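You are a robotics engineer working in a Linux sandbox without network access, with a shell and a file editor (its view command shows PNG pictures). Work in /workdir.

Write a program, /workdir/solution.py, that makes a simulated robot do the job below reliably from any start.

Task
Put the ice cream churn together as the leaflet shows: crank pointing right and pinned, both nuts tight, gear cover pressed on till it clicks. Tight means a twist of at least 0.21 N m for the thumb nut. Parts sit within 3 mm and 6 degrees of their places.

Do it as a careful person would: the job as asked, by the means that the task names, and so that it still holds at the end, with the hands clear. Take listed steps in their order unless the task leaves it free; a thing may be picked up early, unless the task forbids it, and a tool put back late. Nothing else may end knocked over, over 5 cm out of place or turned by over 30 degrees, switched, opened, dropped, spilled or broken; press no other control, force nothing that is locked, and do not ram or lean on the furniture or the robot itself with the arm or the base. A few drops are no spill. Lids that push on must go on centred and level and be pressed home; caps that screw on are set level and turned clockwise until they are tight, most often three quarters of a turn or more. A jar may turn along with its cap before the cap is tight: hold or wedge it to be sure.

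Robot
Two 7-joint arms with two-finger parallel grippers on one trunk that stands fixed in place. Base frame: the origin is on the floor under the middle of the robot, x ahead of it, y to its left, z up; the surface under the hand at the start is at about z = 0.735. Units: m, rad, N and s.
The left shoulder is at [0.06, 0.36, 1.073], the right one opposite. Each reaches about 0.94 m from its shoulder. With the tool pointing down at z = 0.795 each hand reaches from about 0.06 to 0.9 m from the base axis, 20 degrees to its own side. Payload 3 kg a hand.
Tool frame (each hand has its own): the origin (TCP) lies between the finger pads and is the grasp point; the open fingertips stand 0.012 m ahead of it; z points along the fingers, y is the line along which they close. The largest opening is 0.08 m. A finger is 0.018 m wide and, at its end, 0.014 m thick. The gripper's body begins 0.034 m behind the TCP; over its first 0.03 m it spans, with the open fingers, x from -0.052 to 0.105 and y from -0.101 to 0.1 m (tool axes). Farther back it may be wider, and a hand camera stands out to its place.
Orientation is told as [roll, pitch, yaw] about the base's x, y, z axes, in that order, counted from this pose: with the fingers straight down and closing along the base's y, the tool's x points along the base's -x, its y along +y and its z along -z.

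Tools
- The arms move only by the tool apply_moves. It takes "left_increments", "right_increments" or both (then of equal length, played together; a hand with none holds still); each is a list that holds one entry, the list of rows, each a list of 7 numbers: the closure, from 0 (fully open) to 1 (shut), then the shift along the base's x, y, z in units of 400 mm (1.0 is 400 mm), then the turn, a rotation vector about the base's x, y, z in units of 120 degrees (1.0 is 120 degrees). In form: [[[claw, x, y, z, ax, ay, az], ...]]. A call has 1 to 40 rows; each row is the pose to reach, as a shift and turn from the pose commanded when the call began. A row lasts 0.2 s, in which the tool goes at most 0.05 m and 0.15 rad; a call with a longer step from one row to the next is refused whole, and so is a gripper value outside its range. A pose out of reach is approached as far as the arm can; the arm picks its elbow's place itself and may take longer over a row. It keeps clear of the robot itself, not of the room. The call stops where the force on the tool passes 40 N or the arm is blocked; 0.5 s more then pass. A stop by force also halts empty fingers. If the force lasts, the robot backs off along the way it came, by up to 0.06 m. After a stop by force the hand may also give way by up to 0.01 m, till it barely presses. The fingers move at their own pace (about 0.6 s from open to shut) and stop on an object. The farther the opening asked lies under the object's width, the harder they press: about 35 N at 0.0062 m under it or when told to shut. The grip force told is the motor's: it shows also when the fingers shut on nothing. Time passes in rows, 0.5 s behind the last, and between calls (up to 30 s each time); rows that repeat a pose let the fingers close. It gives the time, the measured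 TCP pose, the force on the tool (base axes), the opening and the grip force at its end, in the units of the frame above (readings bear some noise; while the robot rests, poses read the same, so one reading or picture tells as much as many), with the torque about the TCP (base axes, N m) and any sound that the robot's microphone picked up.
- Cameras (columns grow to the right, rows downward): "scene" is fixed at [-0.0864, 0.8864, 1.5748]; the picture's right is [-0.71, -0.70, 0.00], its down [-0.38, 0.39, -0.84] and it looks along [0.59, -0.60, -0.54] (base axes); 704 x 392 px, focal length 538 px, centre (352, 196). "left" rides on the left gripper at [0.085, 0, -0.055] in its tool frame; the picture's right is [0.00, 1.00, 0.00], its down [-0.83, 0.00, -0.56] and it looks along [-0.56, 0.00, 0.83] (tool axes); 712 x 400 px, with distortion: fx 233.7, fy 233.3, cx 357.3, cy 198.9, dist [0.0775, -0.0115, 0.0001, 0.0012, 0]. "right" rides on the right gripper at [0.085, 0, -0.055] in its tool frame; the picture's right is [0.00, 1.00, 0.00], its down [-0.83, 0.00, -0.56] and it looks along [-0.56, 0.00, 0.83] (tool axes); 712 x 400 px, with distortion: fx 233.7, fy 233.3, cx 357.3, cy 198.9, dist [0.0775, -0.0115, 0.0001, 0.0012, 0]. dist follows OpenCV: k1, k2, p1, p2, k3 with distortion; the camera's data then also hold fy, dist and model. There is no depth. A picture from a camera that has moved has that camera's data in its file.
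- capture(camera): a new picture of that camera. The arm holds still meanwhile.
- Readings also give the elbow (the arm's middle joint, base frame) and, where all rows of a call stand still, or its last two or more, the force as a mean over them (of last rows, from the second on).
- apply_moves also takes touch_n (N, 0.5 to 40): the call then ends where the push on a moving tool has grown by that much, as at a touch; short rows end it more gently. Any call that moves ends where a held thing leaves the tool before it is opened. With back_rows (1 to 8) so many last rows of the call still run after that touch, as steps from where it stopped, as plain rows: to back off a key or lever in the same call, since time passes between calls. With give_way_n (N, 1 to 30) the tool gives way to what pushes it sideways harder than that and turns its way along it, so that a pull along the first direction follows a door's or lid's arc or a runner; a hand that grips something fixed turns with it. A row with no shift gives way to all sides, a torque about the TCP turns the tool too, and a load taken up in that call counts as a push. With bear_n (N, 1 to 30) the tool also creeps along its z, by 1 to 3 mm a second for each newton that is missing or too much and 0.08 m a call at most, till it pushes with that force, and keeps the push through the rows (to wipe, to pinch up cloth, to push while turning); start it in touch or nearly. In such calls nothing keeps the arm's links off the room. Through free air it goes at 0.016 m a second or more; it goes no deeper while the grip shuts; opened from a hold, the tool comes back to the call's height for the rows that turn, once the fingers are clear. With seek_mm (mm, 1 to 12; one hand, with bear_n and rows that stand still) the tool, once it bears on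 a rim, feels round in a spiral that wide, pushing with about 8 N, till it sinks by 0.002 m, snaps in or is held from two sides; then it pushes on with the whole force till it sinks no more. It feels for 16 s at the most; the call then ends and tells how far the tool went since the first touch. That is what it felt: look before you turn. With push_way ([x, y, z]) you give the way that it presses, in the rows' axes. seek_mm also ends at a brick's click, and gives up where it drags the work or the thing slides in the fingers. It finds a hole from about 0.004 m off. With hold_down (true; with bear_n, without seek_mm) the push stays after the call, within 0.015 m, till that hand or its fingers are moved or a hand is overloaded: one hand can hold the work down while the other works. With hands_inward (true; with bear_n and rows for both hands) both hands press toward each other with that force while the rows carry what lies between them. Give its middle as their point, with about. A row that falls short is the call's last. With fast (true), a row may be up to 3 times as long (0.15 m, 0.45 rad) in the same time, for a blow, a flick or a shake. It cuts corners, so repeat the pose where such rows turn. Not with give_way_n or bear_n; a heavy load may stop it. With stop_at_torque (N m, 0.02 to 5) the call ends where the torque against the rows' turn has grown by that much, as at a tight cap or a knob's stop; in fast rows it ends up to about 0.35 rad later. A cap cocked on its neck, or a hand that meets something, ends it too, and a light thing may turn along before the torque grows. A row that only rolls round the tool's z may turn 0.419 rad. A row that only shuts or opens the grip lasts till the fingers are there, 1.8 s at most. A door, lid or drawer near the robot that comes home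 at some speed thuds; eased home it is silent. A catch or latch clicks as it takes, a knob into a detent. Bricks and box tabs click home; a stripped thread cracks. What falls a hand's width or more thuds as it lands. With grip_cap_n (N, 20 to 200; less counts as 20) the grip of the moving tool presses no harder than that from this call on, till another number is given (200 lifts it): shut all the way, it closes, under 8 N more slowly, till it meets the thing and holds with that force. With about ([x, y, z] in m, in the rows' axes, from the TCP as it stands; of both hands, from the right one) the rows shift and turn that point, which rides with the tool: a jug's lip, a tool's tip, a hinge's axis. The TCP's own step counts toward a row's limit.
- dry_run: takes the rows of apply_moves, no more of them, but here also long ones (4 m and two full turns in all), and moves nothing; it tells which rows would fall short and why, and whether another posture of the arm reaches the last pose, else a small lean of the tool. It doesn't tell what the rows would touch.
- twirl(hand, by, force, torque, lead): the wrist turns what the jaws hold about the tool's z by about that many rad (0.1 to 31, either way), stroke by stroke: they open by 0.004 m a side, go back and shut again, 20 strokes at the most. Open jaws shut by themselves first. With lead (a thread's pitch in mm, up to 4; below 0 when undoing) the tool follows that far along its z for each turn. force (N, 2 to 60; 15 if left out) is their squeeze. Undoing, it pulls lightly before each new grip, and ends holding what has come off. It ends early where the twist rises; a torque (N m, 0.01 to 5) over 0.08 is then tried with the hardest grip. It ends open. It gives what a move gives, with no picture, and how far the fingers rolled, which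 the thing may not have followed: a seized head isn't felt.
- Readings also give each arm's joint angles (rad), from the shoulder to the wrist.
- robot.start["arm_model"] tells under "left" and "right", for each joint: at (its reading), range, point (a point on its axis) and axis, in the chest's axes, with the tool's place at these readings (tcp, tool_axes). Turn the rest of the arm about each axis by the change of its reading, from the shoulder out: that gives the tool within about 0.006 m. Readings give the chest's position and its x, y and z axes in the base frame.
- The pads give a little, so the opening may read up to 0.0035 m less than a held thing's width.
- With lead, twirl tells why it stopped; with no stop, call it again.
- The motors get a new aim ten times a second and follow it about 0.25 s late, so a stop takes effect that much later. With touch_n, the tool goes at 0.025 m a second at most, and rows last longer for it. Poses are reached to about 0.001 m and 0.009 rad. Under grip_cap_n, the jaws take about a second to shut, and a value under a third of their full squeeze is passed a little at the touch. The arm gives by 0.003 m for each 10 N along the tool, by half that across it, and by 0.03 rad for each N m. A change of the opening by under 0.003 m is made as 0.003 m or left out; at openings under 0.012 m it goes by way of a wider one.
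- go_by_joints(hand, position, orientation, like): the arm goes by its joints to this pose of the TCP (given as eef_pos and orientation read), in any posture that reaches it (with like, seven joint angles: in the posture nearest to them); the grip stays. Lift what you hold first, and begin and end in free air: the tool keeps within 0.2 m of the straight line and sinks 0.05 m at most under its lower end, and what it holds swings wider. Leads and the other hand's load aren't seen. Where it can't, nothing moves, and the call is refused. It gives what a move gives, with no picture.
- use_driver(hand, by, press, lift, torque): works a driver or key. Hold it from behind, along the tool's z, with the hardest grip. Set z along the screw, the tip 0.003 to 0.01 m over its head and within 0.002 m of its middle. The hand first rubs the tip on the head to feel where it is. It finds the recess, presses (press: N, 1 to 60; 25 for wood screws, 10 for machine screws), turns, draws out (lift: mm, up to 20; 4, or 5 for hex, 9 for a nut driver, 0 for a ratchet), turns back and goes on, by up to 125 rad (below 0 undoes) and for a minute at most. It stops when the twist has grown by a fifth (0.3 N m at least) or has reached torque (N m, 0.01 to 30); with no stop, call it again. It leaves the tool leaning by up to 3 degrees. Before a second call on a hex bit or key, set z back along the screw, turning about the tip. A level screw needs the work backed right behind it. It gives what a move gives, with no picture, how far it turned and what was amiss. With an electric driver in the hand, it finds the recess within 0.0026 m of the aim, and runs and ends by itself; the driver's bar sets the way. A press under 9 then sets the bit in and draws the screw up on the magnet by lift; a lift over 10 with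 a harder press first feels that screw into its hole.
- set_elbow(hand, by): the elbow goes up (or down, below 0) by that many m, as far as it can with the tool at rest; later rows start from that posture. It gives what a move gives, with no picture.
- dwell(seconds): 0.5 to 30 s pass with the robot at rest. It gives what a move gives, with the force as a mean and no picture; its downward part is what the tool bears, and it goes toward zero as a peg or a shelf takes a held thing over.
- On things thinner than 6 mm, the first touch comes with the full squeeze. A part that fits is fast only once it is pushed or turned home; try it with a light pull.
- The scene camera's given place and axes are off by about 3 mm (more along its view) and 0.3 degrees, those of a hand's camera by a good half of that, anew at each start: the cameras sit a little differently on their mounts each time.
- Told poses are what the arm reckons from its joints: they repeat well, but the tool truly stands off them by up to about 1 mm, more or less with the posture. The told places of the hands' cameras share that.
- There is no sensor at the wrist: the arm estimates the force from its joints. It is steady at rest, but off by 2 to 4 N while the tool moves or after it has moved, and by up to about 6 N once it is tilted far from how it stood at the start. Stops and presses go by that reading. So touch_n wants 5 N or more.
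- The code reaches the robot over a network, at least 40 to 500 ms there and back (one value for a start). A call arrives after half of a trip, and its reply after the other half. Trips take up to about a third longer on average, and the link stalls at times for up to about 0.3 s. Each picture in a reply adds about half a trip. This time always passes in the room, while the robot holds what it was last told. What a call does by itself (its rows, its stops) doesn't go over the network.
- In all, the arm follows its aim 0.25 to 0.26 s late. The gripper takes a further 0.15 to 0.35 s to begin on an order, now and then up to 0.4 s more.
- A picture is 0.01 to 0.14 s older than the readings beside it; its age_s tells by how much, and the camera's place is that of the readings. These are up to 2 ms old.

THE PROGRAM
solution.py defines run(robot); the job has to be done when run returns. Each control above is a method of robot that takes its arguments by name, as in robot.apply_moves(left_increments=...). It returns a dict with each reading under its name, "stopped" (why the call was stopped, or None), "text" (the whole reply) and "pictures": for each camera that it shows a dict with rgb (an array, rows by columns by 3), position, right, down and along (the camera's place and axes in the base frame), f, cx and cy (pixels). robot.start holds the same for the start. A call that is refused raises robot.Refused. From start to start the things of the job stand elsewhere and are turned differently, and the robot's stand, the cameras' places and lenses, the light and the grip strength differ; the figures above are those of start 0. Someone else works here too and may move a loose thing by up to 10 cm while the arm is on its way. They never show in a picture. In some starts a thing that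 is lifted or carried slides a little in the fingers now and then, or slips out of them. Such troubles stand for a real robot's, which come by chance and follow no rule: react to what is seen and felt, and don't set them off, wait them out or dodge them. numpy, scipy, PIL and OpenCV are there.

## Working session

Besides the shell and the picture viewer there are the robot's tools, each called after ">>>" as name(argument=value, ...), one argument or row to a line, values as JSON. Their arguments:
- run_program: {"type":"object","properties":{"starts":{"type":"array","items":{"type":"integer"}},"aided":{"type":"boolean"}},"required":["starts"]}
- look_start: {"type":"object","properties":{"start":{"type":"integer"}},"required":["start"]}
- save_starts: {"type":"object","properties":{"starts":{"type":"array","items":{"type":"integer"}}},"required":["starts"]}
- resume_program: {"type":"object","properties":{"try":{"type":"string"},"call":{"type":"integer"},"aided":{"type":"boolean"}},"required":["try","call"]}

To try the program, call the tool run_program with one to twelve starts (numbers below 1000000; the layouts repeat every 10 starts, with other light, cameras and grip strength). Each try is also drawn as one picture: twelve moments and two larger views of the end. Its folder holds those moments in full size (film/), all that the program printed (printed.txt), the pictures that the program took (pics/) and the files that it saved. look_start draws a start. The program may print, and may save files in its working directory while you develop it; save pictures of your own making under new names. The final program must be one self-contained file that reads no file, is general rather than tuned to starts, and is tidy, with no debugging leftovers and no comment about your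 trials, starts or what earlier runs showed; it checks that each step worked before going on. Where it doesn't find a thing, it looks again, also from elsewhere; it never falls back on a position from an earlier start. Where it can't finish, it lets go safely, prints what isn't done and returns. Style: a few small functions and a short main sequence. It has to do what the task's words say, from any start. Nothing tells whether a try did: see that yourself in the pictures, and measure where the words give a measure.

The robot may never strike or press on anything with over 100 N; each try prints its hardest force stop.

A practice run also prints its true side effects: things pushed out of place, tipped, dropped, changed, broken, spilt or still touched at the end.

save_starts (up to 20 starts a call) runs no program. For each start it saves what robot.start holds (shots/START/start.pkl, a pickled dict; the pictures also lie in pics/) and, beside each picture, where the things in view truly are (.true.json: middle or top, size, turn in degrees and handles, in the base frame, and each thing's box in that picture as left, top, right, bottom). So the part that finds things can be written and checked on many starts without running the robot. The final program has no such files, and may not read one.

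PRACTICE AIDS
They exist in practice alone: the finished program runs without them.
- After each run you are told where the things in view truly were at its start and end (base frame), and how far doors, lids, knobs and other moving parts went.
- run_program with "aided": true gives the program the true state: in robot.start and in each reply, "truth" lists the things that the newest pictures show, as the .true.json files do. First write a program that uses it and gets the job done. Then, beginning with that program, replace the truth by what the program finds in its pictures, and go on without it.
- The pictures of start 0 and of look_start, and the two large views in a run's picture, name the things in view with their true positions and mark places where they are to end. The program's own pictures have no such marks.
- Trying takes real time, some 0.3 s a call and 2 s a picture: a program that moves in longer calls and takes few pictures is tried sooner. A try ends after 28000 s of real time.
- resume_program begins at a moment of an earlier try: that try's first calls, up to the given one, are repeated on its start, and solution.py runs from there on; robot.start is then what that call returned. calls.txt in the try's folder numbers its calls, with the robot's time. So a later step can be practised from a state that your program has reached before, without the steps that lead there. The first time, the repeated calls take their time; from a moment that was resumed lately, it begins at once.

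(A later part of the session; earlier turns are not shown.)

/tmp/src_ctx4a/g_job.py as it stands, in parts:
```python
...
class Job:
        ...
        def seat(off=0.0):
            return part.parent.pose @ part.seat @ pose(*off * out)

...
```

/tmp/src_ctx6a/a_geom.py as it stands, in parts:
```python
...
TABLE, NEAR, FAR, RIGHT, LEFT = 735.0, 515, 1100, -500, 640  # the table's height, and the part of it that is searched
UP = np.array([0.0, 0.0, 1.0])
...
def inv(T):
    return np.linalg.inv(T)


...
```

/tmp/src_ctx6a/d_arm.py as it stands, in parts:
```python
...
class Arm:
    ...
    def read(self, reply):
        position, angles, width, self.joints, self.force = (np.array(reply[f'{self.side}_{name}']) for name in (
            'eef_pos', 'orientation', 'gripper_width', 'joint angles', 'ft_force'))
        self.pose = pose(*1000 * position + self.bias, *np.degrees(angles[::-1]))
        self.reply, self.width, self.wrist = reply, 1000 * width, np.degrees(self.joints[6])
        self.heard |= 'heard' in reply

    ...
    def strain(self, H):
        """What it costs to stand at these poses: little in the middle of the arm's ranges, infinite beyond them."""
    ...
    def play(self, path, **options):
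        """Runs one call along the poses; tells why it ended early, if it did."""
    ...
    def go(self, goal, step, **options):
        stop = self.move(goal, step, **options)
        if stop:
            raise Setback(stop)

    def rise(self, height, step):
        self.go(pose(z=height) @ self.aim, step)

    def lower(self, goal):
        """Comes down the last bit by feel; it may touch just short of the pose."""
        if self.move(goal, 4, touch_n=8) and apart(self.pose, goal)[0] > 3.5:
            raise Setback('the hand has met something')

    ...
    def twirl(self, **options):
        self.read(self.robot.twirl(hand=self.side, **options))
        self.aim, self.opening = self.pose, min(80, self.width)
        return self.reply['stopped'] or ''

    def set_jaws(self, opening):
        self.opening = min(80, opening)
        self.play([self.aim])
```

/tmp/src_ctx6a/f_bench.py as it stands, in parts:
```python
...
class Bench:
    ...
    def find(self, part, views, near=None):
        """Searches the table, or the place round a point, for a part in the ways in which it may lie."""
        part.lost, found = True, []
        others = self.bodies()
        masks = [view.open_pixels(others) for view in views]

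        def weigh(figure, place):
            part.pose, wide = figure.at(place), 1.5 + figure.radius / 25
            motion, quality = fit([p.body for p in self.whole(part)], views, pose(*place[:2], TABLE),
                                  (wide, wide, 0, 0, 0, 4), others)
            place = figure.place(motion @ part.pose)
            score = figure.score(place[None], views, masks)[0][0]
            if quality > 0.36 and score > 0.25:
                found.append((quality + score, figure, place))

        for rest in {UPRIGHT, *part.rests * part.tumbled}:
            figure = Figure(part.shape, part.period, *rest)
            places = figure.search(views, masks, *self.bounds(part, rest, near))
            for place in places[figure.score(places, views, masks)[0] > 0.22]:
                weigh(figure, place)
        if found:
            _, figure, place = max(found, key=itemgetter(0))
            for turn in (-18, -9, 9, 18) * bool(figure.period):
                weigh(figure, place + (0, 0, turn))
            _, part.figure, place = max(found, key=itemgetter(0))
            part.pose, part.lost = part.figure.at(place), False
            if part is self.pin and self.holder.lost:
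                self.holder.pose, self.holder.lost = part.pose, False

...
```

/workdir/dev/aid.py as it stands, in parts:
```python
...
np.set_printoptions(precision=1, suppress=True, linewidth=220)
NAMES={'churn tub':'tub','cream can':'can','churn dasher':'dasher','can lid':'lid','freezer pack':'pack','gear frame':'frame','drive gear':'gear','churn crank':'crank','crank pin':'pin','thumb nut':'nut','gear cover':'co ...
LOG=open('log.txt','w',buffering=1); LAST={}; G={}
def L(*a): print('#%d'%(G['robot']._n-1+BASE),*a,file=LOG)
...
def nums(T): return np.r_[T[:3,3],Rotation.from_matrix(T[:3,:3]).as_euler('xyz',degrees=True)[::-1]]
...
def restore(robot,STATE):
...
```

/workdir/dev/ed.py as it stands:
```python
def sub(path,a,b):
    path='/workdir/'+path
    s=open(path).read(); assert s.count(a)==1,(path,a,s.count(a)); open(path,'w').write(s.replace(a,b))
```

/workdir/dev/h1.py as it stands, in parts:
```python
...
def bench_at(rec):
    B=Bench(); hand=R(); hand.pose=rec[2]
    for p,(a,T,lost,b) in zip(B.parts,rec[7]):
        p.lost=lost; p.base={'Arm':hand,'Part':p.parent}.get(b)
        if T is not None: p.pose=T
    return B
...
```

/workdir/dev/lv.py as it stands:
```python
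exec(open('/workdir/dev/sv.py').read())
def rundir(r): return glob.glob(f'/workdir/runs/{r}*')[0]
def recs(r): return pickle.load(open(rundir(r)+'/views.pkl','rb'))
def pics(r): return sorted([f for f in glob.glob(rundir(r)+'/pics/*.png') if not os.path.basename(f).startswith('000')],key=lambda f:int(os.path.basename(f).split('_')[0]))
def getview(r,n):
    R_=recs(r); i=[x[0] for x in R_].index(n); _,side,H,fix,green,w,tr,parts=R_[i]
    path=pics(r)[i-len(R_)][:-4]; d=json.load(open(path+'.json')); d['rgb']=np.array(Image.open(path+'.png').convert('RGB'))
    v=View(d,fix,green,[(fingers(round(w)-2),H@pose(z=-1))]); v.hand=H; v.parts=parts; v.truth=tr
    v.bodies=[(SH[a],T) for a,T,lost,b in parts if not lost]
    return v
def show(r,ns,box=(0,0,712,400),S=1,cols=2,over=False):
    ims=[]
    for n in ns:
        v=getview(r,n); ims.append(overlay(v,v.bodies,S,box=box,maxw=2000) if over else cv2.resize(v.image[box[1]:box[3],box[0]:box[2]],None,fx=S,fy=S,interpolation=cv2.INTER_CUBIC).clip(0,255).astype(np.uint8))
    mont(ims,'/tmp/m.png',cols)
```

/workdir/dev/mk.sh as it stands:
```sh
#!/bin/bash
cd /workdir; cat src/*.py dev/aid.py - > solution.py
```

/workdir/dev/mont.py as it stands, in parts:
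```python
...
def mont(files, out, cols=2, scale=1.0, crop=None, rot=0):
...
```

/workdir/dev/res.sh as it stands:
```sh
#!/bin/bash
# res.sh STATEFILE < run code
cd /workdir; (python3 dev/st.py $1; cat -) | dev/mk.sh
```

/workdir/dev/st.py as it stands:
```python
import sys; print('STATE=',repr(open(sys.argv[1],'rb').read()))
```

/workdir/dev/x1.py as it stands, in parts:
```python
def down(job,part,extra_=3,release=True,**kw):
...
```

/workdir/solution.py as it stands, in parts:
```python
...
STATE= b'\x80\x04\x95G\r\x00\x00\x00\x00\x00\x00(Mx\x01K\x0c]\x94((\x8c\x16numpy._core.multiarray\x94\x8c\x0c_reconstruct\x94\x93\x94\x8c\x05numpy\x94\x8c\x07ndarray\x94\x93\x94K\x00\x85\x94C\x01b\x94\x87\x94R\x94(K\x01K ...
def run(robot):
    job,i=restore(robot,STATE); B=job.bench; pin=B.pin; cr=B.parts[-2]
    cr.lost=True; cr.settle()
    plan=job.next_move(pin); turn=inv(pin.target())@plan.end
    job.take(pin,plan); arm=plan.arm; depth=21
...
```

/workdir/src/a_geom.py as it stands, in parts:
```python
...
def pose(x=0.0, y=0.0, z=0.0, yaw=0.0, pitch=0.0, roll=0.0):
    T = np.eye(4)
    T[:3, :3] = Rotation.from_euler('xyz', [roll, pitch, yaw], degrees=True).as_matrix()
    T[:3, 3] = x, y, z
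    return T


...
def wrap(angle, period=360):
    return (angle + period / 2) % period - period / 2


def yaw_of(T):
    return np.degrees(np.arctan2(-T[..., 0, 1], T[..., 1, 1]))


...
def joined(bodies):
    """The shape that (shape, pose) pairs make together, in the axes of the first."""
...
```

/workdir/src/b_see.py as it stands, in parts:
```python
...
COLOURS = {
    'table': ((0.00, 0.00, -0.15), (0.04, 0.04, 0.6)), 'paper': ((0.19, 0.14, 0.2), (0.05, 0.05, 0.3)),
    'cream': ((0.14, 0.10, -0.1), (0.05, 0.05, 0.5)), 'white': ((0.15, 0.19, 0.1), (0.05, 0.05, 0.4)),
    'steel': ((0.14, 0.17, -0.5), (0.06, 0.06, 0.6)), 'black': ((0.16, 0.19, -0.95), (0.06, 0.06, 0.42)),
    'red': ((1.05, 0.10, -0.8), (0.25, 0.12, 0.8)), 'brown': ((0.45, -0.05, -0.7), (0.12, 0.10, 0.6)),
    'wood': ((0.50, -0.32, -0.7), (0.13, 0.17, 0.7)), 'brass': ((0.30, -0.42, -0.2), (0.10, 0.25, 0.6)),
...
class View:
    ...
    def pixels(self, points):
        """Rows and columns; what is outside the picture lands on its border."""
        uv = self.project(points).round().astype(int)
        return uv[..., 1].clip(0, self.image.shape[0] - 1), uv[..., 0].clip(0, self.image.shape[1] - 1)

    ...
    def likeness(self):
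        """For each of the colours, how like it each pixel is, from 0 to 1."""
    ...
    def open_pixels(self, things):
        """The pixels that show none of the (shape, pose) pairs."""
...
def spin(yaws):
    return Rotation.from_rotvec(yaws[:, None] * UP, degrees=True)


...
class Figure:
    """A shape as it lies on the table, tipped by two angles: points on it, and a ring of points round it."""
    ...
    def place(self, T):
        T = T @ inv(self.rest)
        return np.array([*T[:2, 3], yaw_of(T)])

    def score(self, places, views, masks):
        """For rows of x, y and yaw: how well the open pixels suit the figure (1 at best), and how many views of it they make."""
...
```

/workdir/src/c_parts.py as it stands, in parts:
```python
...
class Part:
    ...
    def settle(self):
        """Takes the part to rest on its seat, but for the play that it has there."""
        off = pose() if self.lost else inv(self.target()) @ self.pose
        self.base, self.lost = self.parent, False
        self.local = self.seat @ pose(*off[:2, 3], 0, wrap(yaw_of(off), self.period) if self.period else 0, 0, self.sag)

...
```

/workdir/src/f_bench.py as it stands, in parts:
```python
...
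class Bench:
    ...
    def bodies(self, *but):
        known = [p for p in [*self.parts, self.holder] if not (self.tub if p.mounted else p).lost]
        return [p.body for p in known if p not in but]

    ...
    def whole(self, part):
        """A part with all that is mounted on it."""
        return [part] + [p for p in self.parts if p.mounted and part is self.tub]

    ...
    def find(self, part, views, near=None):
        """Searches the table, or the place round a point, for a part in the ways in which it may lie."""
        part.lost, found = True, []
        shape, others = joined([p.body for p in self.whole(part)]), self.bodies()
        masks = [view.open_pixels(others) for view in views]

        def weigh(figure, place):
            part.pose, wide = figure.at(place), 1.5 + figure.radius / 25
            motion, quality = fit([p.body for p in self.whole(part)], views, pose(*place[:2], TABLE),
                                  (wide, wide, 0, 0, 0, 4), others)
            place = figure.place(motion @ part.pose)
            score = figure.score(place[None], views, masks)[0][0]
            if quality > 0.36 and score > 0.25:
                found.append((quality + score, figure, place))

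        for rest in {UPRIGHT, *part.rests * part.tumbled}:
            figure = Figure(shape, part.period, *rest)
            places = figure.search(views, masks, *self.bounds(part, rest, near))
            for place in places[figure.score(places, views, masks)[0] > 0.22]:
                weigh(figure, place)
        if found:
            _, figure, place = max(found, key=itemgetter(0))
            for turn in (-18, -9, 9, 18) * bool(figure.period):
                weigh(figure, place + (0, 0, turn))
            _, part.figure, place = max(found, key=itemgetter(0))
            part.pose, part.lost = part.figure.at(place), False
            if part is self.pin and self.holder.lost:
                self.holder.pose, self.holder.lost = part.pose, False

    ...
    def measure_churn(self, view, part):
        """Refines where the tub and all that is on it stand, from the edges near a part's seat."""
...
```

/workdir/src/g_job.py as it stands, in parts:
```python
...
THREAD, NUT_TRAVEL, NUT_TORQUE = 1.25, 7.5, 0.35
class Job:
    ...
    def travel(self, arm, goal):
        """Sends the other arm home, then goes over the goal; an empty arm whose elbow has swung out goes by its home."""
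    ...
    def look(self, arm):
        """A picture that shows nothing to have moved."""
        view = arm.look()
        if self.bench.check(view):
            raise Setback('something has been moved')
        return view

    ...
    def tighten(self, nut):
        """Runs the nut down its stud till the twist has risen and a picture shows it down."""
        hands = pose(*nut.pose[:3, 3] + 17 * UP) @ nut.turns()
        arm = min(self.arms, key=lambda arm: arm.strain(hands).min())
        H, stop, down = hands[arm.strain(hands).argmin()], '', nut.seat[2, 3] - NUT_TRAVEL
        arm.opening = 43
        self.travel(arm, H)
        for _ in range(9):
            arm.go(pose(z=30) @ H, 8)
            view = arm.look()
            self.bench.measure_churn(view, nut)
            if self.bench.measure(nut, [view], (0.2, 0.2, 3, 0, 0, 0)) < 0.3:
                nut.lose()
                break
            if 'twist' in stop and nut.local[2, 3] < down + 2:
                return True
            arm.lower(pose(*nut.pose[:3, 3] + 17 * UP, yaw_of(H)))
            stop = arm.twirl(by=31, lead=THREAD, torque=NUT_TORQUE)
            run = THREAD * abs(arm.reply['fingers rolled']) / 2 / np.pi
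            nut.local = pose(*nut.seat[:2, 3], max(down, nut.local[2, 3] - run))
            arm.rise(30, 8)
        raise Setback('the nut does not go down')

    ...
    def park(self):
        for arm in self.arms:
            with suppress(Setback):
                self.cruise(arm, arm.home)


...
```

```bash
cd /workdir; cat > /tmp/t.py <<'EOF'
import sys; sys.argv=['x']
exec(open('/workdir/dev/h1.py').read().split("if __name__")[0])
def parts_of(self,places,views,masks):
    turns, origins = spin(places[:, 2]), np.c_[places[:, :2], np.full(len(places), TABLE)]
    points, ring = (origins[:, None] + p @ turns.inv().as_matrix() for p in (self.points, self.ring)); ims=[]
    for view, mask in zip(views, masks):
        eye = turns.inv().apply(view.eye - origins)
        behind = ((eye[:, None] - self.ring) * self.outward).sum(axis=-1, keepdims=True) < 0
        on, off = view.pixels(points), view.pixels(ring + behind * self.rise)
        shown = self.shares[((eye - self.points.mean(axis=0)) @ self.ways.T).argmax(axis=1)] * mask[on]
        clear = mask[off] / len(self.ring); lk=view.likeness[(self.colours, *on)]; bare=(view.likeness[0][off] - view.likeness[self.main][off])
        print('alike %.2f of %.2f  bare %.2f of %.2f'%((shown*lk).sum()/(shown.sum()+1e-9),shown.sum(),(clear*bare).sum()/(clear.sum()+1e-9),clear.sum()),
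          ' '.join('%s %.2f/%.2f'%(list(COLOURS)[c],(shown*lk)[0][self.colours==c].sum(),shown[0][self.colours==c].sum()) for c in set(self.colours)))
        im=view.image.astype(np.uint8).copy()
        for r,c,s,l in zip(on[0][0],on[1][0],shown[0],lk[0]):
            if s>0.001: cv2.circle(im,(int(c),int(r)),2,(0,255,0) if l>0.5 else (255,0,255),-1)
        for r,c,s,l in zip(off[0][0],off[1][0],clear[0],bare[0]):
            if s>0: cv2.circle(im,(int(c),int(r)),3,(255,255,255) if l>0.5 else (0,0,255),-1)
        ims.append(im)
    mont(ims,'/tmp/m.png',2)
for r,a,b in [('033_start5',445,456)]:
    R_=recs(r); ns=[x[0] for x in R_ if a<x[0]<=b]; views=[getview(r,n) for n in ns]
    rec=[x for x in R_ if x[0]==ns[-1]][0]; B=bench_at(rec); cr=B.parts[-2]; cr.lost=True; cr.settle()
    tub=B.tub; T=tub.pose; t0=time.time(); fig=Figure(joined([p.body for p in B.whole(tub)]),180,0,0); others=B.bodies(); print(time.time()-t0)
    masks=[v.open_pixels(others) for v in views]
    parts_of(fig,fig.place(T)[None],views,masks)
EOF
python3 /tmp/t.py
```

```text
16.145505666732788
alike 0.51 of 0.82  bare 0.45 of 0.50 cream 0.00/0.00 white 0.00/0.17 steel 0.00/0.01 black 0.06/0.15 red 0.07/0.07 brown 0.00/0.00 wood 0.18/0.31 brass 0.11/0.11 blue 0.00/0.00
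alike 0.62 of 0.45  bare 0.44 of 0.38 cream 0.00/0.00 white 0.02/0.04 steel 0.01/0.01 black 0.07/0.10 red 0.10/0.11 brown 0.00/0.00 wood 0.03/0.07 brass 0.05/0.10 blue 0.00/0.01
alike 0.81 of 0.91  bare 0.34 of 0.88 cream 0.00/0.00 white 0.00/0.00 steel 0.01/0.01 black 0.02/0.02 red 0.28/0.28 brown 0.11/0.12 wood 0.18/0.25 brass 0.11/0.20 blue 0.01/0.02
alike 0.74 of 0.32  bare 0.02 of 0.33 cream 0.00/0.00 white 0.05/0.05 steel 0.00/0.00 black 0.00/0.00 red 0.06/0.06 brown 0.00/0.00 wood 0.07/0.15 brass 0.05/0.05 blue 0.01/0.01
```

View /tmp/m.png

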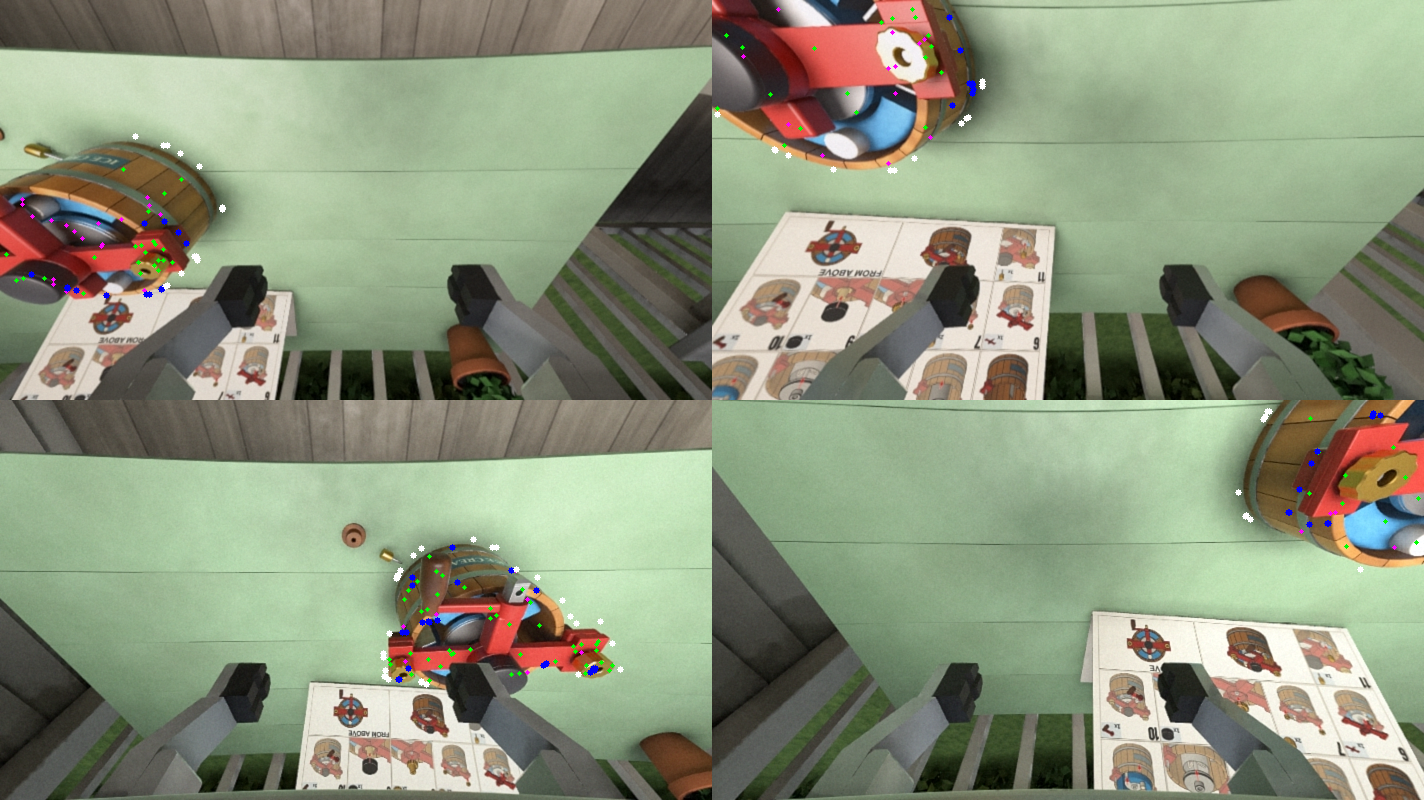

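```bash
cd /workdir; cp /tmp/src_ctx6a/a_geom.py src/a_geom.py; cat > /tmp/e6.py <<'EOF'
exec(open('/workdir/dev/ed.py').read())
sub('src/f_bench.py','''Figure(shape, part.period''','''Figure(part.shape, part.period''')
sub('src/f_bench.py','''        shape, others = joined([p.body for p in self.whole(part)]), self.bodies()
''','''        others, least = self.bodies(), 0.05 if part is self.tub else 0.25  # what is in the tub hides its colours
''')
sub('src/f_bench.py','''score > 0.25:''','''score > least:''')
sub('src/f_bench.py','''[0] > 0.22]''','''[0] > least - 0.03]''')
EOF
python3 /tmp/e6.py; cat > /tmp/t.py <<'EOF'
import sys; sys.argv=['x']
exec(open('/workdir/dev/h1.py').read().split("if __name__")[0])
_fit=fit
for r,a,b in [('033_start3',448,459),('033_start3',448,473),('033_start5',445,456),('033_start5',445,470),('033_start5',0,12),('033_start1',0,12)]:
    R_=recs(r); ns=[x[0] for x in R_ if a<x[0]<=b]; views=[getview(r,n) for n in ns]
    rec=[x for x in R_ if x[0]==ns[-1]][0]; B=bench_at(rec); cr=B.parts[-2]
    if a: cr.lost=True; cr.settle()
    tub=B.tub; qs=[]
    def fit(*a,**k):
        m,q=_fit(*a,**k); qs.append(round(q,2)); return m,q
    t0=time.time(); B.find(tub,views); tr=[t for x in R_ if x[0] in ns for t in x[6] if t['name']=='churn tub'][0]
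    print(r,len(views),tub.lost,nums(tub.pose)[[0,1,3]],tr['centre'],tr['yaw']+90,'%.0fs'%(time.time()-t0),[float(q) for q in qs],tub.figure.score(tub.figure.place(tub.pose)[None],views,[v.open_pixels([]) for v in views])[0].round(2).tolist())
EOF
python3 /tmp/t.py
```

```text
033_start3 4 False [726.2  81.   -2.5] [0.726, 0.081, 0.809] -2.0 23s [0.52, 0.17, 0.3, 0.15, 0.31, 0.3, 0.14, 0.16, 0.33, 0.52, 0.52, 0.33] [0.17]
033_start3 10 False [726.1  81.3  -2.7] [0.726, 0.081, 0.809] -2.0 52s [0.53, 0.13, 0.17, 0.28, 0.15, 0.31, 0.16, 0.3, 0.32, 0.53, 0.53, 0.32] [0.24]
033_start5 4 False [724.7  87.3   3.8] [0.725, 0.087, 0.809] 4.0 19s [0.49, 0.2, 0.18, 0.28, 0.16, 0.17, 0.32, 0.18, 0.32, 0.33, 0.35, 0.34] [0.12]
033_start5 10 False [724.7  86.7   3.9] [0.725, 0.087, 0.809] 4.0 51s [0.55, 0.16, 0.18, 0.18, 0.32, 0.31, 0.17, 0.16, 0.33, 0.54, 0.55, 0.34] [0.2]
033_start5 4 False [775.2  85.8  -1.8] [0.776, 0.085, 0.809] -2.0 6s [0.57, 0.42, 0.42, 0.39, 0.18, 0.2, 0.2, 0.44, 0.57, 0.56, 0.43] [0.34]
033_start1 4 False [803.1  95.   -3.6] [0.803, 0.095, 0.809] -4.0 6s [0.62, 0.45, 0.44, 0.42, 0.14, 0.38, 0.19, 0.2, 0.46, 0.62, 0.62, 0.43] [0.41]
```

```bash
cd /workdir; grep -h -i -B1 -A3 "rolled" runs/033_start1/log.txt runs/033_start3/log.txt | cut -c1-260 | head -60; grep -i twirl runs/033_start1/calls.txt | cut -c1-400
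```

```text
#190   meas nut q0.63 d (-0.0 -0.0 -0.1 0.0) true-est (-1.3 -0.3 -0.4) yaw 0 tilt 0/0
#192     l (724.7 179.8 891.8 124.1 -0.3 -0.5) F (-1.2 -1.6 1.8) w43.0  {'fingers rolled': 19.548, 'strokes': 7}
#196   churn d (-0.1 -0.1 0.2) true-est (-1.7 -0.5 -0.2) yaw -0
#196   meas nut q0.64 d (-0.0 -0.1 -0.3 0.0) true-est (-1.0 -0.1 0.8) yaw 0 tilt 0/0
#198     l (724.5 179.4 888.7 134.2 -0.2 -0.2) F (1.3 0.0 1.6) w42.7  {'fingers rolled': 19.373, 'strokes': 7}
#202   churn d (0.3 0.2 0.2) true-est (-3.0 -0.7 -0.2) yaw 0
#202   meas nut q0.62 d (-0.0 -0.0 -0.4 -0.0) true-est (-1.0 -0.4 0.4) yaw 0 tilt 0/0
#204     l (723.2 180.7 889.2 -36.1 0.0 0.1) F (-1.9 0.6 0.4) w43.1  {'fingers rolled': 9.739, 'strokes': 9}
#207   churn d (-0.5 0.9 0.3) true-est (-2.5 -0.6 -0.2) yaw 0
#207   meas nut q0.62 d (-0.0 -0.0 -0.3 -0.0) true-est (-0.9 -0.3 0.3) yaw 0 tilt 0/0
#209     l (722.4 181.6 889.0 -160.2 0.6 -0.0) F (-0.9 -0.4 1.6) w43.0 the twist at the wrist rose to the torque ask {'fingers rolled': 5.655, 'strokes': 4}
#212   churn d (-0.1 0.9 0.2) true-est (-2.4 -0.6 -0.2) yaw -0
#212   meas nut q0.58 d (-0.0 -0.0 -0.2 -0.0) true-est (-1.5 -0.2 0.2) yaw 0 tilt 0/0
#212 ===== nut t=698 cpu 76
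--
#236   meas nut q0.62 d (0.0 -0.0 -0.5 -0.0) true-est (0.2 0.0 -0.0) yaw 0 tilt 0/0
#238     r (726.1 -12.6 891.1 -80.3 0.5 -0.0) F (-0.3 -0.6 -1.9) w41.9  {'fingers rolled': 17.628, 'strokes': 7}
#241   churn d (-0.2 0.3 -0.1) true-est (-1.6 -0.1 -0.2) yaw 0
#241   meas nut q0.61 d (-0.0 0.1 -0.4 -0.0) true-est (-1.1 0.1 0.9) yaw 0 tilt 0/0
#243     r (725.3 -12.3 887.8 -81.0 0.0 0.6) F (-2.5 0.0 1.6) w42.6  {'fingers rolled': 17.628, 'strokes': 7}
#246   churn d (-0.0 -0.3 -0.2) true-est (-1.5 0.2 -0.2) yaw 1
#246   meas nut q0.59 d (-0.0 0.0 -0.3 0.0) true-est (-0.7 0.4 0.2) yaw 0 tilt 0/0
#248     r (725.3 -12.6 887.3 44.2 -0.2 -0.0) F (-2.2 -2.0 -1.1) w43.3 the twist at the wrist rose to the torque ask {'fingers rolled': 6.039, 'strokes': 5}
#251   churn d (0.3 -0.3 -0.4) true-est (-1.9 -0.4 -0.2) yaw -0
#251   meas nut q0.61 d (-0.0 0.0 -0.6 -0.0) true-est (-1.3 -0.2 0.6) yaw 0 tilt 0/0
#251 ===== gear t=938 cpu 85
--
#222   meas nut q0.62 d (0.0 -0.0 -0.0 0.0) true-est (0.4 0.0 -0.5) yaw 0 tilt 0/0
#224     l (729.4 177.1 893.3 124.1 0.3 -0.5) F (1.4 -0.6 -0.8) w42.8  {'fingers rolled': 19.548, 'strokes': 7}
#228   churn d (0.0 0.2 0.1) true-est (-0.3 0.1 -0.2) yaw 0
#228   meas nut q0.63 d (0.0 -0.0 -0.4 -0.0) true-est (0.2 0.2 0.8) yaw 0 tilt 0/0
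#230     l (729.9 176.8 888.5 134.7 -0.1 -0.2) F (-0.7 -0.3 1.6) w43.4  {'fingers rolled': 19.373, 'strokes': 7}
#234   churn d (-0.3 0.1 0.1) true-est (-0.0 0.0 -0.2) yaw 0
#234   meas nut q0.58 d (-0.0 -0.0 -0.6 0.0) true-est (0.6 0.1 0.6) yaw 0 tilt 0/0
#236     l (729.9 177.4 889.7 55.6 -0.1 -0.1) F (0.4 -0.7 3.3) w42.2 the twist at the wrist rose to the torque ask {'fingers rolled': 9.215, 'strokes': 8}
#239   churn d (0.5 1.3 -0.2) true-est (-0.5 0.7 -0.2) yaw 0
#239   meas nut q0.60 d (0.0 -0.0 -0.5 0.0) true-est (0.7 -0.3 0.5) yaw 0 tilt 0/0
#239 ===== nut t=664 cpu 95
--
#296   meas nut q0.51 d (0.0 -0.0 -0.0 -0.0) true-est (0.6 -0.2 -0.5) yaw 0 tilt 0/0
#298     r (722.5 -14.0 892.2 -80.5 0.6 -0.2) F (-1.3 0.6 -0.4) w42.8  {'fingers rolled': 17.628, 'strokes': 7}
#301   churn d (-0.1 0.0 0.0) true-est (-0.5 -0.8 -0.2) yaw 1
#301   meas nut q0.49 d (0.0 -0.0 -0.0 -0.0) true-est (0.3 0.1 0.0) yaw 0 tilt 0/0
#303     r (722.5 -14.9 888.8 -80.6 0.3 -0.2) F (1.4 2.7 0.5) w42.5  {'fingers rolled': 17.628, 'strokes': 7}
#306   churn d (-0.0 -0.2 0.0) true-est (-0.5 -0.6 -0.2) yaw 1
#306   meas nut q0.49 d (0.1 -0.0 0.1 0.0) true-est (0.2 0.3 0.4) yaw 0 tilt 0/0
#308     r (722.4 -15.0 887.7 28.4 0.2 -0.0) F (-0.5 2.3 1.4) w42.8 the twist at the wrist rose to the torque ask {'fingers rolled': 3.072, 'strokes': 4}
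#311   churn d (0.2 0.1 -0.2) true-est (-0.8 -0.7 -0.2) yaw 1
#311   meas nut q0.52 d (0.0 -0.0 0.3 -0.0) true-est (0.3 -0.8 -0.3) yaw 0 tilt 0/0
#311 ===== gear t=952 cpu 123
192 488.9 s twirl
198 566.8 s twirl
204 653.0 s twirl
209 691.2 s twirl
238 815.4 s twirl
243 887.6 s twirl
248 934.9 s twirl
```

```bash
cd /workdir; bash dev/res.sh runs/033_start5/state_376.pkl <<'EOF'
def run(robot):
    job,i=restore(robot,STATE); B=job.bench; cr=B.parts[-2]
    cr.lost=True; cr.settle()
    for nut in B.parts[7:9]:
        hands = pose(*nut.pose[:3, 3] + 17 * UP) @ nut.turns()
        arm = min(job.arms, key=lambda arm: arm.strain(hands).min())
        H = hands[arm.strain(hands).argmin()]; arm.opening=43
        job.travel(arm,H); arm.go(pose(z=30)@H,8); v=arm.look(); B.measure_churn(v,nut)
        arm.lower(pose(*nut.pose[:3, 3] + 14 * UP, yaw_of(H))); arm.set_jaws(0); arm.look(); H0=arm.aim
        def yaw(): return min([t for t in LAST['truth'] if t['name']=='thumb nut'],key=lambda t:abs(t['centre'][1]*1000-nut.pose[1,3]))['yaw']
        L('grip',arm.width,arm.reply.get(arm.side+'_grasp_force'),yaw())
        for k in range(0,13):
            arm.play([H0@pose(yaw=-0.75*k)]*2); a=arm.aim; tq=arm.reply[arm.side+'_torque']; r=robot.capture(camera=arm.side); LAST.update(r)
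            L(k,'hand %.1f'%wrap(yaw_of(arm.pose)-yaw_of(H0)),'torque %.3f %.3f'%(tq[2],r[arm.side+'_torque'][2]),'nut',yaw())
        arm.aim=arm.pose; arm.set_jaws(43); arm.rise(30,8)
    job.park()
EOF
```

```text
(no output)
```

>>> resume_program(
  try="033_start5",
  call=376,
  aided=true,
)

```text
start 5: the program crashed; ended at 1228 s after 10 calls; force stops 0; side effects: churn nut1 is still touched; picture: runs/035_start5/film.png
truly, at the start (base frame, m): churn tub middle [0.776, 0.085, 0.809], turned -92.0 degrees; cream can middle [0.859, 0.271, 0.784], turned -111.0 degrees; churn dasher middle [0.967, 0.362, 0.799], turned -79.0 degrees; can lid middle [0.73, 0.304, 0.746], turned -69.0 degrees; freezer pack middle [0.768, 0.451, 0.79], turned -91.0 degrees; freezer pack middle [0.685, 0.481, 0.79], turned -75.0 degrees; gear frame middle [0.839, -0.173, 0.745], turned -86.0 degrees; drive gear middle [0.716, -0.247, 0.748], turned -98.0 degrees; churn crank middle [0.633, -0.142, 0.747], turned -75.0 degrees; crank pin middle [0.625, -0.065, 0.753], turned -90.0 degrees; thumb nut middle [0.63, 0.305, 0.744], turned -71.0 degrees; thumb nut middle [0.633, 0.139, 0.744], turned -112.0 degrees; gear cover middle [0.611, -0.279, 0.747], turned -124.0 degrees
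truly, at the end (base frame, m): churn tub middle [0.725, 0.087, 0.809], turned -86.0 degrees; cream can middle [0.724, 0.087, 0.798], turned -149.0 degrees; can lid middle [0.725, 0.087, 0.851], turned -142.0 degrees; freezer pack middle [0.674, 0.084, 0.804], turned 94.0 degrees; freezer pack middle [0.775, 0.089, 0.804], turned -85.0 degrees; gear frame middle [0.693, 0.085, 0.873], turned -86.0 degrees; churn crank middle [0.625, 0.045, 0.873], turned -86.0 degrees; crank pin middle [0.625, -0.065, 0.753], turned -90.0 degrees; thumb nut middle [0.731, -0.01, 0.88], turned -105.0 degrees; thumb nut middle [0.718, 0.184, 0.88], turned -142.0 degrees; gear cover middle [0.725, 0.087, 0.892], turned -99.0 degrees; leaflet middle [1.058, 0.039, 0.868], turned -95.0 degrees
Traceback (most recent call last):
  File "solution.py", line 1407, in run
    L(k,'hand %.1f'%wrap(yaw_of(arm.pose)-yaw_of(H0)),'torque %.3f %.3f'%(tq[2],r[arm.side+'_torque'][2]),'nut',yaw())
                                                                                ~^^^^^^^^^^^^^^^^^^^^
KeyError: 'left_torque'
```

```bash
cd /workdir; cut -c1-200 runs/035_start5/log.txt
```

```text
#381   churn d (1.5 -0.2 0.2) true-est (0.0 -0.0 -0.2) yaw -0
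#384 grip 27.3 30.1 -142.0
```

```bash
cd /workdir; sed -i "s/'torque %.3f %.3f'%(tq\[2\],r\[arm.side+'_torque'\]\[2\])/'torque %.3f'%tq[2]/" solution.py; tail -5 solution.py
```

```text
        for k in range(0,13):
            arm.play([H0@pose(yaw=-0.75*k)]*2); a=arm.aim; tq=arm.reply[arm.side+'_torque']; r=robot.capture(camera=arm.side); LAST.update(r)
            L(k,'hand %.1f'%wrap(yaw_of(arm.pose)-yaw_of(H0)),'torque %.3f'%tq[2],'nut',yaw())
        arm.aim=arm.pose; arm.set_jaws(43); arm.rise(30,8)
    job.park()
```

>>> resume_program(
  try="033_start5",
  call=376,
  aided=true,
)

```text
start 5: the program ran to its end; ended at 1300 s after 75 calls; force stops 0; side effects: none; picture: runs/036_start5/film.png
truly, at the start (base frame, m): churn tub middle [0.776, 0.085, 0.809], turned -92.0 degrees; cream can middle [0.859, 0.271, 0.784], turned -111.0 degrees; churn dasher middle [0.967, 0.362, 0.799], turned -79.0 degrees; can lid middle [0.73, 0.304, 0.746], turned -69.0 degrees; freezer pack middle [0.768, 0.451, 0.79], turned -91.0 degrees; freezer pack middle [0.685, 0.481, 0.79], turned -75.0 degrees; gear frame middle [0.839, -0.173, 0.745], turned -86.0 degrees; drive gear middle [0.716, -0.247, 0.748], turned -98.0 degrees; churn crank middle [0.633, -0.142, 0.747], turned -75.0 degrees; crank pin middle [0.625, -0.065, 0.753], turned -90.0 degrees; thumb nut middle [0.63, 0.305, 0.744], turned -71.0 degrees; thumb nut middle [0.633, 0.139, 0.744], turned -112.0 degrees; gear cover middle [0.611, -0.279, 0.747], turned -124.0 degrees
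truly, at the end (base frame, m): churn tub middle [0.725, 0.087, 0.809], turned -86.0 degrees; cream can middle [0.724, 0.087, 0.798], turned -149.0 degrees; can lid middle [0.725, 0.087, 0.851], turned -142.0 degrees; freezer pack middle [0.674, 0.084, 0.804], turned 94.0 degrees; freezer pack middle [0.775, 0.089, 0.804], turned -86.0 degrees; gear frame middle [0.693, 0.085, 0.873], turned -86.0 degrees; churn crank middle [0.625, 0.045, 0.873], turned -86.0 degrees; crank pin middle [0.625, -0.065, 0.753], turned -90.0 degrees; thumb nut middle [0.731, -0.01, 0.88], turned -107.0 degrees; thumb nut middle [0.718, 0.184, 0.88], turned -142.0 degrees; gear cover middle [0.725, 0.087, 0.892], turned -100.0 degrees
```

```bash
cd /workdir; cut -c1-200 runs/036_start5/log.txt
```

```text
#381   churn d (1.6 -0.2 0.3) true-est (-0.1 -0.0 -0.2) yaw -0
#384 grip 27.3 30.1 -142.0
#386 0 hand 0.0 torque 0.200 nut -142.0
#388 1 hand -0.2 torque 0.280 nut -142.0
#390 2 hand -1.1 torque 0.290 nut -142.0
#392 3 hand -2.0 torque 0.460 nut -142.0
#394 4 hand -2.8 torque 0.210 nut -142.0
#396 5 hand -3.6 torque 0.350 nut -142.0
#398 6 hand -4.1 torque 0.220 nut -142.0
#400 7 hand -5.1 torque 0.350 nut -142.0
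#402 8 hand -5.6 torque 0.360 nut -142.0
#404 9 hand -6.6 torque 0.330 nut -142.0
#406 10 hand -7.5 torque 0.190 nut -142.0
#408 11 hand -7.9 torque 0.260 nut -142.0
#410 12 hand -9.1 torque 0.400 nut -142.0
#417   churn d (-1.0 -0.0 -0.2) true-est (0.9 0.1 -0.2) yaw -0
#420 grip 26.8 29.7 -105.0
#422 0 hand -0.1 torque 0.060 nut -105.0
#424 1 hand -0.1 torque 0.280 nut -105.0
#426 2 hand -0.6 torque 0.400 nut -105.0
#428 3 hand -1.4 torque 0.570 nut -105.0
#430 4 hand -2.1 torque 0.540 nut -105.0
#432 5 hand -2.9 torque 0.470 nut -106.0
#434 6 hand -3.6 torque 0.210 nut -106.0
#436 7 hand -4.4 torque 0.320 nut -106.0
#438 8 hand -5.3 torque 0.360 nut -106.0
#440 9 hand -5.8 torque 0.510 nut -106.0
#442 10 hand -6.8 torque 0.300 nut -106.0
#444 11 hand -7.6 torque 0.060 nut -106.0
#446 12 hand -8.3 torque 0.370 nut -107.0
```

```bash
cd /workdir; bash dev/res.sh runs/033_start5/state_376.pkl <<'EOF'
def run(robot):
    job,i=restore(robot,STATE); B=job.bench; cr=B.parts[-2]
    cr.lost=True; cr.settle()
    for nut,seq in zip(B.parts[7:9],[[0.35,0.45,0.6,0.9],[-1,0.12,0.21,0.28,0.35,0.45,0.6]]):
        hands = pose(*nut.pose[:3, 3] + 17 * UP) @ nut.turns()
        arm = min(job.arms, key=lambda arm: arm.strain(hands).min())
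        H = hands[arm.strain(hands).argmin()]; arm.opening=43
        job.travel(arm,H)
        def yaw(): return min([t for t in LAST['truth'] if t['name']=='thumb nut'],key=lambda t:abs(t['centre'][1]*1000-nut.pose[1,3]))['yaw']
        for tq in seq+[None]:
            arm.go(pose(z=30)@H,8); v=arm.look(); B.measure_churn(v,nut); L('nut yaw',yaw(),'next',tq)
            if tq is None: break
            arm.lower(pose(*nut.pose[:3, 3] + 17 * UP, yaw_of(H)))
            if tq<0:
                arm.set_jaws(0); A=arm.aim; arm.play([A@pose(yaw=4*k) for k in range(1,31)]); arm.set_jaws(43)
            else: L(arm.twirl(by=6, lead=THREAD, torque=tq),arm.reply[arm.side+'_torque'])
            arm.rise(30,8)
    job.park()
EOF
```

```text
(no output)
```

>>> resume_program(
  try="033_start5",
  call=376,
  aided=true,
)

```text
start 5: the program ran to its end; ended at 1635 s after 73 calls; force stops 0; side effects: none; picture: runs/037_start5/film.png
truly, at the start (base frame, m): churn tub middle [0.776, 0.085, 0.809], turned -92.0 degrees; cream can middle [0.859, 0.271, 0.784], turned -111.0 degrees; churn dasher middle [0.967, 0.362, 0.799], turned -79.0 degrees; can lid middle [0.73, 0.304, 0.746], turned -69.0 degrees; freezer pack middle [0.768, 0.451, 0.79], turned -91.0 degrees; freezer pack middle [0.685, 0.481, 0.79], turned -75.0 degrees; gear frame middle [0.839, -0.173, 0.745], turned -86.0 degrees; drive gear middle [0.716, -0.247, 0.748], turned -98.0 degrees; churn crank middle [0.633, -0.142, 0.747], turned -75.0 degrees; crank pin middle [0.625, -0.065, 0.753], turned -90.0 degrees; thumb nut middle [0.63, 0.305, 0.744], turned -71.0 degrees; thumb nut middle [0.633, 0.139, 0.744], turned -112.0 degrees; gear cover middle [0.611, -0.279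, 0.747], turned -124.0 degrees
truly, at the end (base frame, m): churn tub middle [0.724, 0.088, 0.809], turned -87.0 degrees; cream can middle [0.724, 0.088, 0.798], turned -149.0 degrees; can lid middle [0.724, 0.088, 0.851], turned -143.0 degrees; freezer pack middle [0.674, 0.085, 0.804], turned 94.0 degrees; freezer pack middle [0.774, 0.09, 0.804], turned -86.0 degrees; gear frame middle [0.693, 0.086, 0.873], turned -86.0 degrees; churn crank middle [0.624, 0.047, 0.873], turned -86.0 degrees; crank pin middle [0.625, -0.065, 0.753], turned -90.0 degrees; thumb nut middle [0.73, -0.009, 0.88], turned -108.0 degrees; thumb nut middle [0.718, 0.185, 0.88], turned -145.0 degrees; gear cover middle [0.724, 0.088, 0.892], turned -100.0 degrees
```

```bash
cd /workdir; grep -v churn runs/037_start5/log.txt | cut -c1-260
```

```text
#381 nut yaw -142.0 next 0.35
#383     l (716.4 184.1 889.0 -178.8 0.8 0.0) F (-0.3 -1.5 2.4) w42.4  {'fingers rolled': 6.004, 'strokes': 5}
#383  [0.12, 0.03, 0.02]
#387 nut yaw -143.0 next 0.45
#389     l (717.1 184.6 888.7 -178.7 0.3 0.0) F (0.5 -1.0 1.7) w42.6  {'fingers rolled': 6.004, 'strokes': 3}
#389  [-0.1, 0.27, 0.13]
#393 nut yaw -143.0 next 0.6
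#395     l (716.9 185.8 888.7 -178.9 0.3 0.0) F (0.0 -1.3 1.2) w42.6  {'fingers rolled': 6.004, 'strokes': 3}
#395  [-0.1, 0.02, 0.09]
#399 nut yaw -144.0 next 0.9
#401     l (717.0 186.4 889.4 -85.5 0.4 -0.1) F (-1.1 -1.0 1.8) w42.4 it turns too hard, or the strokes slip, at ab {'fingers rolled': 4.049, 'strokes': 4}
#401 it turns too hard, or the strokes slip, at about 0.60 N m [0.01, 0.04, 0.26]
#404 nut yaw -144.0 next None
#409 nut yaw -104.0 next -1
#416 nut yaw 14.0 next 0.12
#418     r (730.1 -6.1 887.0 -79.4 -0.1 0.0) F (1.3 3.8 -0.1) w41.9 the twist at the wrist rose to the torque ask {'fingers rolled': 1.117, 'strokes': 3}
#418 the twist at the wrist rose to the torque asked for [-0.36, 0.03, -0.05]
#421 nut yaw -95.0 next 0.21
#423     r (730.6 -6.0 888.0 5.6 0.2 0.0) F (1.0 1.6 -0.6) w42.9 the twist at the wrist rose to the torque ask {'fingers rolled': 0.384, 'strokes': 2}
#423 the twist at the wrist rose to the torque asked for [-0.18, -0.11, -0.02]
#426 nut yaw -99.0 next 0.28
#428     r (730.7 -7.2 886.3 115.3 -0.3 0.0) F (-0.4 1.4 -1.3) w42.9 the twist at the wrist rose to the torque ask {'fingers rolled': 4.643, 'strokes': 8}
#428 the twist at the wrist rose to the torque asked for [-0.1, -0.23, -0.03]
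#431 nut yaw -106.0 next 0.35
#433     r (729.0 -7.7 887.8 47.0 0.5 0.4) F (3.5 1.7 -0.6) w41.6  {'fingers rolled': 6.004, 'strokes': 5}
#433  [-0.1, 0.24, -0.1]
#436 nut yaw -107.0 next 0.45
#438     r (729.2 -7.8 886.4 46.5 0.4 0.0) F (0.6 2.1 0.3) w41.6  {'fingers rolled': 6.004, 'strokes': 4}
#438  [-0.17, -0.14, 0.13]
#441 nut yaw -107.0 next 0.6
#443     r (728.3 -8.2 887.2 46.1 -0.0 0.4) F (0.3 1.1 0.2) w41.6  {'fingers rolled': 6.004, 'strokes': 4}
#443  [-0.07, -0.1, 0.02]
#446 nut yaw -108.0 next None
```

```bash
cd /workdir; cat > /tmp/e7.py <<'EOF'
exec(open('/workdir/dev/ed.py').read())
sub('src/g_job.py','''        """Runs the nut down its stud till the twist has risen and a picture shows it down."""''',
'''        """Runs the nut down its stud, till a picture shows it down and the twist has risen or the hardest grip slips."""''')
sub('src/g_job.py','''        H, stop, down = hands[arm.strain(hands).argmin()], '', nut.seat[2, 3] - NUT_TRAVEL
        arm.opening = 43
''','''        H, down = hands[arm.strain(hands).argmin()], nut.seat[2, 3] - NUT_TRAVEL
        arm.opening, stop, seen_down = 43, '', 0
''')
sub('src/g_job.py','''            if 'twist' in stop and nut.local[2, 3] < down + 2:
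''','''            seen_down = seen_down + 1 if nut.local[2, 3] < down + 1.5 else 0
            if seen_down > (0 if 'twist' in stop else 2):
''')
EOF
python3 /tmp/e7.py; bash dev/mk.sh </dev/null
```

```text
(no output)
```

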